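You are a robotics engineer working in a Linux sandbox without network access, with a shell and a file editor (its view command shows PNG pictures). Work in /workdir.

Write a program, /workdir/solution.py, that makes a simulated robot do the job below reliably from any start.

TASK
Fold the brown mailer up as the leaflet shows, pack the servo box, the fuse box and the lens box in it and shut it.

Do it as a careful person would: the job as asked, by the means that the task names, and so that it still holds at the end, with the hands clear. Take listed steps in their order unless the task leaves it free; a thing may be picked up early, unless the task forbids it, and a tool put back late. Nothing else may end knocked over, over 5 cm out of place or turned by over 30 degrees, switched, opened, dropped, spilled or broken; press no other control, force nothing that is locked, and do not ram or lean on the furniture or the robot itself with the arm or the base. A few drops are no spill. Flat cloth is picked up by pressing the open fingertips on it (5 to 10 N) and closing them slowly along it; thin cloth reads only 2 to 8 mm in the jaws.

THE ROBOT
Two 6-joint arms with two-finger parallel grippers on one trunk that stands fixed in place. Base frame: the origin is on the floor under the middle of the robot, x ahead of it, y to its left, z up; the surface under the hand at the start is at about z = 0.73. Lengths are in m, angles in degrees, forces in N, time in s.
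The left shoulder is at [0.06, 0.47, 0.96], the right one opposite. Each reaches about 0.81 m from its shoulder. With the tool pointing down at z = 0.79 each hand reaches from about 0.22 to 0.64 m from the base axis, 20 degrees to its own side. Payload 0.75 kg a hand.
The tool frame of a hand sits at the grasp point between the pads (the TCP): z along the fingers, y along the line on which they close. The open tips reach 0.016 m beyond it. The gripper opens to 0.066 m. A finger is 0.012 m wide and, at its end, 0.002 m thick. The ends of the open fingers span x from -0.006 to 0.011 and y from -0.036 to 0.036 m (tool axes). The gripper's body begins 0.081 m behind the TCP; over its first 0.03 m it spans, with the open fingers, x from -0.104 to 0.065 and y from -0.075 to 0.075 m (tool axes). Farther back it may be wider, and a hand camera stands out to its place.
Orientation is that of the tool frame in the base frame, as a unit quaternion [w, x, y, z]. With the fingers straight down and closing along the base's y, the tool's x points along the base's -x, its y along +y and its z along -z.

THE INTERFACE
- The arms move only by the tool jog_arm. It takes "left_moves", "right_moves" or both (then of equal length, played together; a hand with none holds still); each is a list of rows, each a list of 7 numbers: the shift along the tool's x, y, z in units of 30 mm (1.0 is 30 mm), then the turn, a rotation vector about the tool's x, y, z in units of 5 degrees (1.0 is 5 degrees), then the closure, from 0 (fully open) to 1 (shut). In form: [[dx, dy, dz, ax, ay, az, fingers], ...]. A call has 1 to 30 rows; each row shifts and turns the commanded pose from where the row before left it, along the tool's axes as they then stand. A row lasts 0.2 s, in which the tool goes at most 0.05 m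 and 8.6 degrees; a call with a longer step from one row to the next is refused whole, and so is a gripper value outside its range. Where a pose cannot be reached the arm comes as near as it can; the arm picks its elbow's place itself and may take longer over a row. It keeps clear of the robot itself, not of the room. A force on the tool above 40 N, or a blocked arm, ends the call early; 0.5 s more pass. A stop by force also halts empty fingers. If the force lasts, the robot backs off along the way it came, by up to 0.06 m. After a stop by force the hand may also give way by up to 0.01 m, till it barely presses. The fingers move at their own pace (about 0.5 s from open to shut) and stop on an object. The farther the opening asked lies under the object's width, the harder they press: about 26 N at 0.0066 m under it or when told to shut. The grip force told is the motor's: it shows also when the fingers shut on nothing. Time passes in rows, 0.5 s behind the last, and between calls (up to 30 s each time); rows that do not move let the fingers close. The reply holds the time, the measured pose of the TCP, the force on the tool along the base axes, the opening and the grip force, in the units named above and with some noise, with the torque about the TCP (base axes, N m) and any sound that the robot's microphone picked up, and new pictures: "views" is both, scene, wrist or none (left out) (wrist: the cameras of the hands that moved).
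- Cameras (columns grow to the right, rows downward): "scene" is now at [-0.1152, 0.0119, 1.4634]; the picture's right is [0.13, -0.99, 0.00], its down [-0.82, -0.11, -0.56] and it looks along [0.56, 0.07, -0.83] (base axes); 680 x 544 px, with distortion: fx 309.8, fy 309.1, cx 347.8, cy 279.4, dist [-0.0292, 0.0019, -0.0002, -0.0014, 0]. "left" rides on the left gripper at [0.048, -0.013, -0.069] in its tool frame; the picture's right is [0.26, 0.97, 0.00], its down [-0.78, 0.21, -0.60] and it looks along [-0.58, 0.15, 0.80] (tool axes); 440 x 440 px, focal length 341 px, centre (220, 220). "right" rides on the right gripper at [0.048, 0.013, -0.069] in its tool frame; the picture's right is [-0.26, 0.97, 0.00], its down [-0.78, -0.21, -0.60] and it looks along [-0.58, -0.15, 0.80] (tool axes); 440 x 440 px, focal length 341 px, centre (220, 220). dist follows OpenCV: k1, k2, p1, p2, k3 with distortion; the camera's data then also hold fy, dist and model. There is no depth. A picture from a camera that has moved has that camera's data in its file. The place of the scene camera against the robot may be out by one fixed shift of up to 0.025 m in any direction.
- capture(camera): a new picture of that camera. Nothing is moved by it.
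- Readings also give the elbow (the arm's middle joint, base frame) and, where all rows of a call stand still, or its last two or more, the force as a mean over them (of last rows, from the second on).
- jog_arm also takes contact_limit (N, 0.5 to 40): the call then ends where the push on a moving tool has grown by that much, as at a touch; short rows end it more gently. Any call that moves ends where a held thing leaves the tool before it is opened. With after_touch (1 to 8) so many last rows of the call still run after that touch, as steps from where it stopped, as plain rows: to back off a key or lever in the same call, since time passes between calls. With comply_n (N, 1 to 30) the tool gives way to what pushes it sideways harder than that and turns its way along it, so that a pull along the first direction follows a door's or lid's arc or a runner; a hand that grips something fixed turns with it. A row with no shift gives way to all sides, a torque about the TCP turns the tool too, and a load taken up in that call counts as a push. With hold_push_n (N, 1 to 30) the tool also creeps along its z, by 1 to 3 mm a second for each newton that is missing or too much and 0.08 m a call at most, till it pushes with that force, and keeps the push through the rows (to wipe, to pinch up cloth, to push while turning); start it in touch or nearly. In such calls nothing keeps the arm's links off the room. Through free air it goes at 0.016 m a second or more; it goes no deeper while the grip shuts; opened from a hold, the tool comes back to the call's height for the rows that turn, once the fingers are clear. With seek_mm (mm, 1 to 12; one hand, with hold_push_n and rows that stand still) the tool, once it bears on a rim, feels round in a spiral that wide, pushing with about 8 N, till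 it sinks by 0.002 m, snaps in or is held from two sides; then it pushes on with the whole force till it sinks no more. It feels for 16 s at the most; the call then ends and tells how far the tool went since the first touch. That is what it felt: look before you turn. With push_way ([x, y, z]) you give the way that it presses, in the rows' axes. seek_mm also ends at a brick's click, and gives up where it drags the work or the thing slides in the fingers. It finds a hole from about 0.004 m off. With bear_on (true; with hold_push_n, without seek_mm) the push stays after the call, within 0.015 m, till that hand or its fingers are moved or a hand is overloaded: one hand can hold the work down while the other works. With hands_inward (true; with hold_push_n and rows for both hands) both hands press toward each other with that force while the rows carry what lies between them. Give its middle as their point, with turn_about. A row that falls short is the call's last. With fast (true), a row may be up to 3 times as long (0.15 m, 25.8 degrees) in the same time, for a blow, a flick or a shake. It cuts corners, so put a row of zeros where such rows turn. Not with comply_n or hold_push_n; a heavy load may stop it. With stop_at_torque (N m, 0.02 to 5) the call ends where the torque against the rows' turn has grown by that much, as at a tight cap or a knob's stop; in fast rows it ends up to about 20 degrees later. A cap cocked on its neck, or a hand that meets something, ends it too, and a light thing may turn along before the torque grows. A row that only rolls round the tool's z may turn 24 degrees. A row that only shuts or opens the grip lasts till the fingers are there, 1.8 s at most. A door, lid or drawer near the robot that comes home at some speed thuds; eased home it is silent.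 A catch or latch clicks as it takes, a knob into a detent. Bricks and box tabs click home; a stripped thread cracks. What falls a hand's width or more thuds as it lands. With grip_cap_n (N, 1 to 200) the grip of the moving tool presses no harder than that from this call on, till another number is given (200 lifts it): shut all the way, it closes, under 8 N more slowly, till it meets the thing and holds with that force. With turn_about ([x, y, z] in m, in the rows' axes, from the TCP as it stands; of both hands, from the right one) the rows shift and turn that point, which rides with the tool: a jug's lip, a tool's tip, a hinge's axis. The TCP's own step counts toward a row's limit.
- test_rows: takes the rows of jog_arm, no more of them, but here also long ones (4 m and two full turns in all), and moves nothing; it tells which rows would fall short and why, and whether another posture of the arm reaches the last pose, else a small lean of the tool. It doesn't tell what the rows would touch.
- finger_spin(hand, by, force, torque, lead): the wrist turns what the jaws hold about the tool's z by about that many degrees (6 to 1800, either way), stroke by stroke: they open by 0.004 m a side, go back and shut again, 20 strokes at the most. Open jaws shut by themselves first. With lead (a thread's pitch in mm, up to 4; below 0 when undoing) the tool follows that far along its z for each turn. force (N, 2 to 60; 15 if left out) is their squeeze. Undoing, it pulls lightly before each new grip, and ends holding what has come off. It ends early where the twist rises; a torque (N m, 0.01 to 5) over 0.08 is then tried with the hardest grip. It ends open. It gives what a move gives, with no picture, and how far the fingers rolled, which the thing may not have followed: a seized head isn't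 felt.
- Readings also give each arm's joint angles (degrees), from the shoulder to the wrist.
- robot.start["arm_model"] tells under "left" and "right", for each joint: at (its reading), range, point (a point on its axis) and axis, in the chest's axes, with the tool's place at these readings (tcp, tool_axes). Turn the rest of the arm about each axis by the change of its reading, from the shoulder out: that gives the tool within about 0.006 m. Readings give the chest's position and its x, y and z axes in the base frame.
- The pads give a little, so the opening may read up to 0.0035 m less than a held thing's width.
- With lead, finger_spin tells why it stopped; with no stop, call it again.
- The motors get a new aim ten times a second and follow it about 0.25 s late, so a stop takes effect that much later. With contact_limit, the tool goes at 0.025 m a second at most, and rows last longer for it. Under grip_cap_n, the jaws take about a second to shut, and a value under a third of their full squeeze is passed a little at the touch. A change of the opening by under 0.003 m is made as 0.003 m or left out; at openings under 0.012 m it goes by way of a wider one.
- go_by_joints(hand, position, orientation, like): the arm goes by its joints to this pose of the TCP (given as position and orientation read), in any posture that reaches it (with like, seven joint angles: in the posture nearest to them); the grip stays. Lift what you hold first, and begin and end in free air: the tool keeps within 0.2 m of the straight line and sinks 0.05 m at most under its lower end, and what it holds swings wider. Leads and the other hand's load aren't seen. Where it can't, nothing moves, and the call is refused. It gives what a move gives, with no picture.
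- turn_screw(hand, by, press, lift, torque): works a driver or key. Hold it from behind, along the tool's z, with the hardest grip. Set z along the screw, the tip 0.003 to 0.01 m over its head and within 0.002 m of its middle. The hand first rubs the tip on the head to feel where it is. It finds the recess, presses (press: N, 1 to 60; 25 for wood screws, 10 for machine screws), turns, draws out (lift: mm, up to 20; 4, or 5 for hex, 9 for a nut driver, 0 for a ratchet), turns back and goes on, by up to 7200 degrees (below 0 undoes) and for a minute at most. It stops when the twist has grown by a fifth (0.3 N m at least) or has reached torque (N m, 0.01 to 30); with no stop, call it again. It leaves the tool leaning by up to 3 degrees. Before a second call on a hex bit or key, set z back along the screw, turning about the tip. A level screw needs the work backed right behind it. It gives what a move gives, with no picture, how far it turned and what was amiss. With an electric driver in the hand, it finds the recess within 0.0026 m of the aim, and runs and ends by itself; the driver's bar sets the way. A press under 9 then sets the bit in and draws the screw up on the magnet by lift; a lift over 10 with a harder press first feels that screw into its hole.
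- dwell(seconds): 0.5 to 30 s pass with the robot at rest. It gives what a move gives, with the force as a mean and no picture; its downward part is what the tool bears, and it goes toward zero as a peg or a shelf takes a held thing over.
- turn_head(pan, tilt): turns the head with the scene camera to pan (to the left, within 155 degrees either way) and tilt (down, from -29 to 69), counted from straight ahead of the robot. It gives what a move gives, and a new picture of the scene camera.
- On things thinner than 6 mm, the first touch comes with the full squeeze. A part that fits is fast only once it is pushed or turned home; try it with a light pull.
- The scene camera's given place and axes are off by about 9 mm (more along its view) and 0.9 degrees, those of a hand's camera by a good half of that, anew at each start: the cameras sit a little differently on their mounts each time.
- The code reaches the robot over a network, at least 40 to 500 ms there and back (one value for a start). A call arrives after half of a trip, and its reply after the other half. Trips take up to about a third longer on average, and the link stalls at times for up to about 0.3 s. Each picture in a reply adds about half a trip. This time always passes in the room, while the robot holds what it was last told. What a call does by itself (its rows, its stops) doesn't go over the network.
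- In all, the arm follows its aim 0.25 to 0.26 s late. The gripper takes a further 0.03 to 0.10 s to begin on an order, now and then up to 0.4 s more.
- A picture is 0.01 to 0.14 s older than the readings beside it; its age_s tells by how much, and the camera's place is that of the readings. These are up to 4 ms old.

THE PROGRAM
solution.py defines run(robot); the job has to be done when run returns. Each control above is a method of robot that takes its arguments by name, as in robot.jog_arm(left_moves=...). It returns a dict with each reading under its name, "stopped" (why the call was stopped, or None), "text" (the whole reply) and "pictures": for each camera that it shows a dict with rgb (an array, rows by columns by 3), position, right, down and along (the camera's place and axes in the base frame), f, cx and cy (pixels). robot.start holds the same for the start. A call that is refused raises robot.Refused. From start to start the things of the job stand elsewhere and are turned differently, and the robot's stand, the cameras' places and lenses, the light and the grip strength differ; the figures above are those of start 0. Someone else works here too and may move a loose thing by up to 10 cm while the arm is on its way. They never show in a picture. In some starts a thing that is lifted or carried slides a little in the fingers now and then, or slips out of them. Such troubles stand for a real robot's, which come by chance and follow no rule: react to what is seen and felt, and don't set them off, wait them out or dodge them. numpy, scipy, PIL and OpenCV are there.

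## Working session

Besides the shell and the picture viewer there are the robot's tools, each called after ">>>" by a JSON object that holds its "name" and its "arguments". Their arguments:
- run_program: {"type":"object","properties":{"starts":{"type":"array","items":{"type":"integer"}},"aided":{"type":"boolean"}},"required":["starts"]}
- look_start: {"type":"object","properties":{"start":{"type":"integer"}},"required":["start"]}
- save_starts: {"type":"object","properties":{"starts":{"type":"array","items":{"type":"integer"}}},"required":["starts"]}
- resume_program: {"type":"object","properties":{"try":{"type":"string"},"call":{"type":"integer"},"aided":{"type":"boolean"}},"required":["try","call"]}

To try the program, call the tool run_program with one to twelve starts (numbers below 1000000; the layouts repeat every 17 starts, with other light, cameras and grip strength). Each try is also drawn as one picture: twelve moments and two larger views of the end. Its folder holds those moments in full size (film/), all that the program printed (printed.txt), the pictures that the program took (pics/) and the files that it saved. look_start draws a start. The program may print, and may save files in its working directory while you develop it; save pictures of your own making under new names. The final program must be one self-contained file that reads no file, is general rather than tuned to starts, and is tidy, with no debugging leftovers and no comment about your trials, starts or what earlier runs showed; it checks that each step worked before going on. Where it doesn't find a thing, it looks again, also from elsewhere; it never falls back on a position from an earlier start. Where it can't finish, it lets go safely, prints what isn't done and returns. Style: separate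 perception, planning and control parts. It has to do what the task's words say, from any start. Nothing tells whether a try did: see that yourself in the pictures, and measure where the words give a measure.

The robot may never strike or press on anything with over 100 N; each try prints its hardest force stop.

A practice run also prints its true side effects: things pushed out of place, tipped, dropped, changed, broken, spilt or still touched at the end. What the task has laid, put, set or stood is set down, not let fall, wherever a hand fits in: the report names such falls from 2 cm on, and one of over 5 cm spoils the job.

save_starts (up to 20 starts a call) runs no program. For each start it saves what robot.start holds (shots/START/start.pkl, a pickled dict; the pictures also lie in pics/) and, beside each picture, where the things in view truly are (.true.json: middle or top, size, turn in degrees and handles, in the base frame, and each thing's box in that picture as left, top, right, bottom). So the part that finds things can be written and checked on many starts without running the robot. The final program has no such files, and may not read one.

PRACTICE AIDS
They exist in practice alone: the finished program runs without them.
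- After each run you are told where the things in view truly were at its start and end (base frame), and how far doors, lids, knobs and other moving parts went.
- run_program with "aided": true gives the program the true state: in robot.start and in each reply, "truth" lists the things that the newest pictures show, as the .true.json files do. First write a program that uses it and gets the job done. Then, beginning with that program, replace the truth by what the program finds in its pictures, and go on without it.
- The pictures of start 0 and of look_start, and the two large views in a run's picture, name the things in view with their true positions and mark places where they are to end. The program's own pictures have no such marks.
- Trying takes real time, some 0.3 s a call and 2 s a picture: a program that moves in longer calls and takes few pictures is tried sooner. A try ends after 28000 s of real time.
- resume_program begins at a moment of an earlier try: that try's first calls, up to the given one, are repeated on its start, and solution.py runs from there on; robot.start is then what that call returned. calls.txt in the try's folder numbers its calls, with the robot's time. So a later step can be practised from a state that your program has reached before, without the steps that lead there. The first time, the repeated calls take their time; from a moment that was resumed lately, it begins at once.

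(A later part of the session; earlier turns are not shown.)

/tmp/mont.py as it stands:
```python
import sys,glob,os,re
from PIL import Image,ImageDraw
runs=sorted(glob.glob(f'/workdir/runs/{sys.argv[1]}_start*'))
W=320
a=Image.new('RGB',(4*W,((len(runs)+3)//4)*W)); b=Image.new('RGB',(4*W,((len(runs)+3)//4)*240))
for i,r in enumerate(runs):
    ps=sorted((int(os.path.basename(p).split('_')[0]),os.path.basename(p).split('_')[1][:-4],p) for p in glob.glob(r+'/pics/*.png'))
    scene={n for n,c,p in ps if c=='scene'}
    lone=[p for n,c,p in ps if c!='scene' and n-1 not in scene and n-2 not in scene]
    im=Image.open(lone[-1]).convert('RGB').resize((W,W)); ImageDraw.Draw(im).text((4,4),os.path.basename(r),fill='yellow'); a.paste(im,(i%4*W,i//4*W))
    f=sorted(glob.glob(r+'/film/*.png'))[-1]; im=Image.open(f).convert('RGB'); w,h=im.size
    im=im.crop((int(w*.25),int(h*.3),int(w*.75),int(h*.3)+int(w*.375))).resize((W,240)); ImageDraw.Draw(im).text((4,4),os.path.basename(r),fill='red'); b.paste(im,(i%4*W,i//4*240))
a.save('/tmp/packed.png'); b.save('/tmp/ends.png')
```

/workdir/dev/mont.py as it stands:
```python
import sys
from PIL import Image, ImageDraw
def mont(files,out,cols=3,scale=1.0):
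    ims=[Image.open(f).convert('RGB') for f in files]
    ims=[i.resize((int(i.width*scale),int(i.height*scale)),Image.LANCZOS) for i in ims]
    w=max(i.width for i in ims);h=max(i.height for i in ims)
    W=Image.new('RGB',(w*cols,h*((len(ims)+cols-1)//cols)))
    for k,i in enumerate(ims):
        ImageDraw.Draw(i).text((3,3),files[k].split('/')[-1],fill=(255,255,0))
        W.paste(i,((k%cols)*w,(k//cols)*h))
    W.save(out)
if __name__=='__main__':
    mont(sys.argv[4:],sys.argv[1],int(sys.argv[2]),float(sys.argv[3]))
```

```bash
cd /workdir; python3 /tmp/mont.py 112; awk 'length>140 {print FILENAME": "FNR": "length}' src/*.py; grep -c . runs/112_start323/calls.txt; cat runs/112_*/printed.txt | sort | uniq -c
```

```text
src/n_job.py: 221: 144
854
     12 The mailer is folded, packed and shut.
      1 While trying to fold the left inner part: a move was cut short (stopped in row 7 (left hand): the force on the tool passed its limit at 40 N (the readings are from after the stop); the commanded pose is now the measured one).
      1 While trying to lock the left wall: a joint of the right arm is at its end.
```

View /tmp/packed.png

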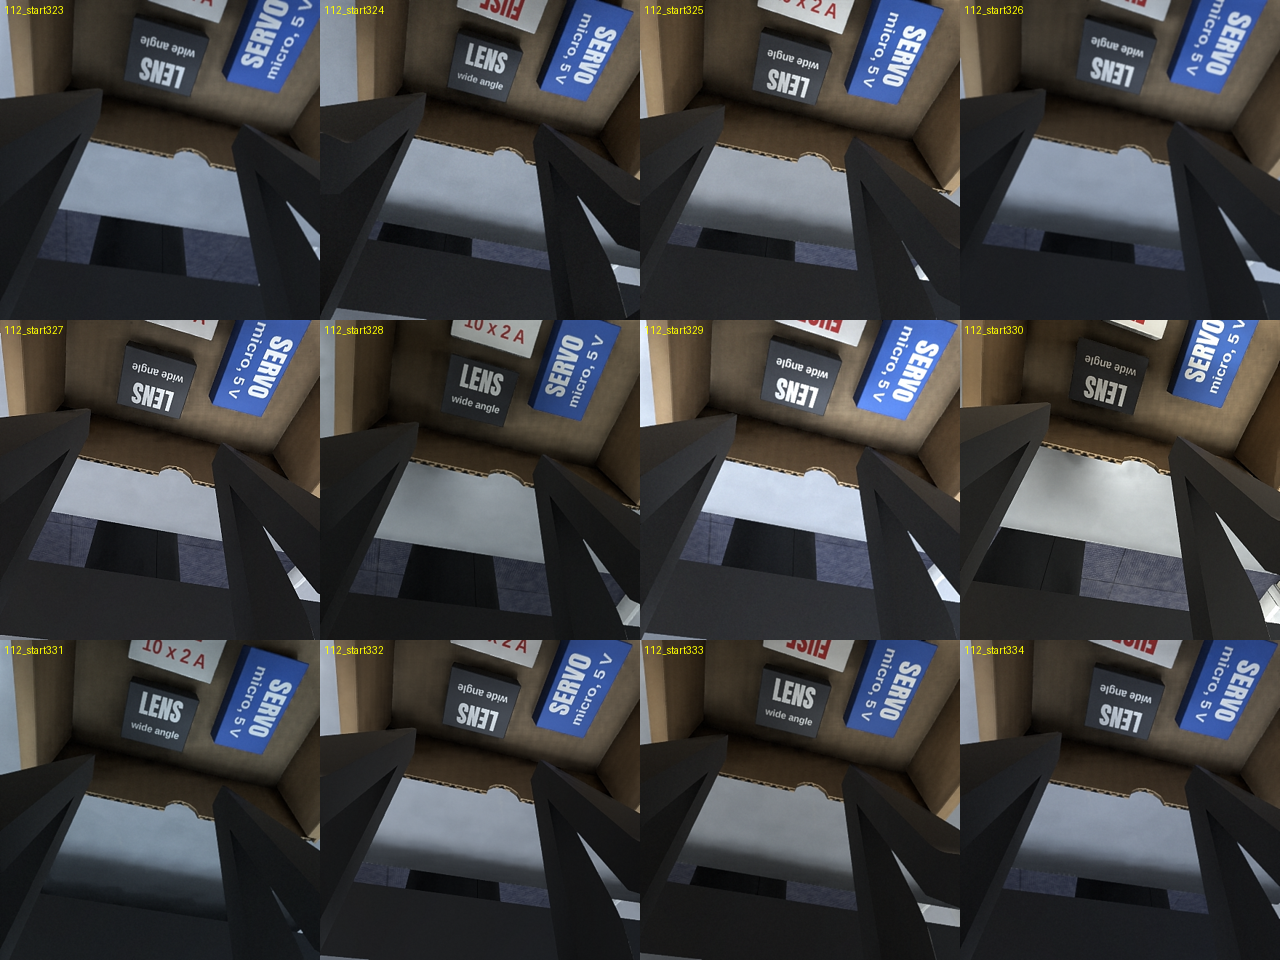

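View /tmp/ends.png

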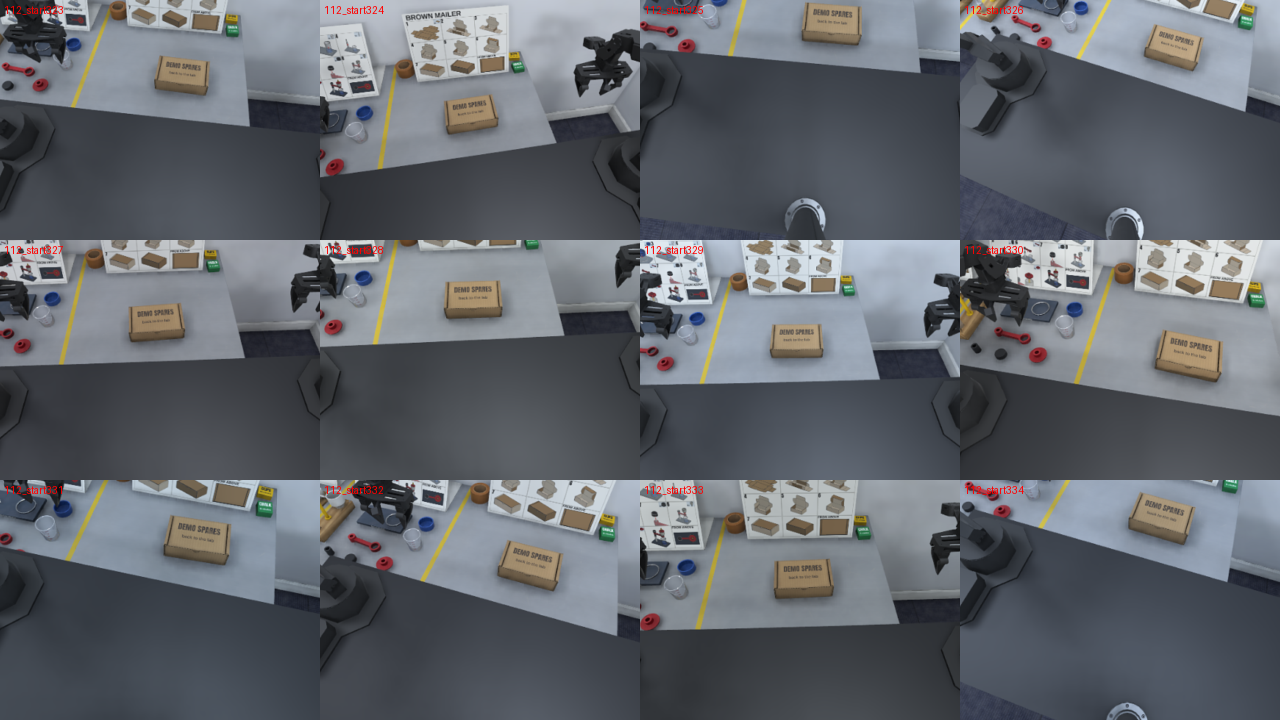

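```bash
cd /workdir; cmp solution.py runs/112_start334/solution.py && echo identical; grep -n -E "open\(|truth|pickle|\.save\(|imwrite" solution.py
```

```text
identical
```

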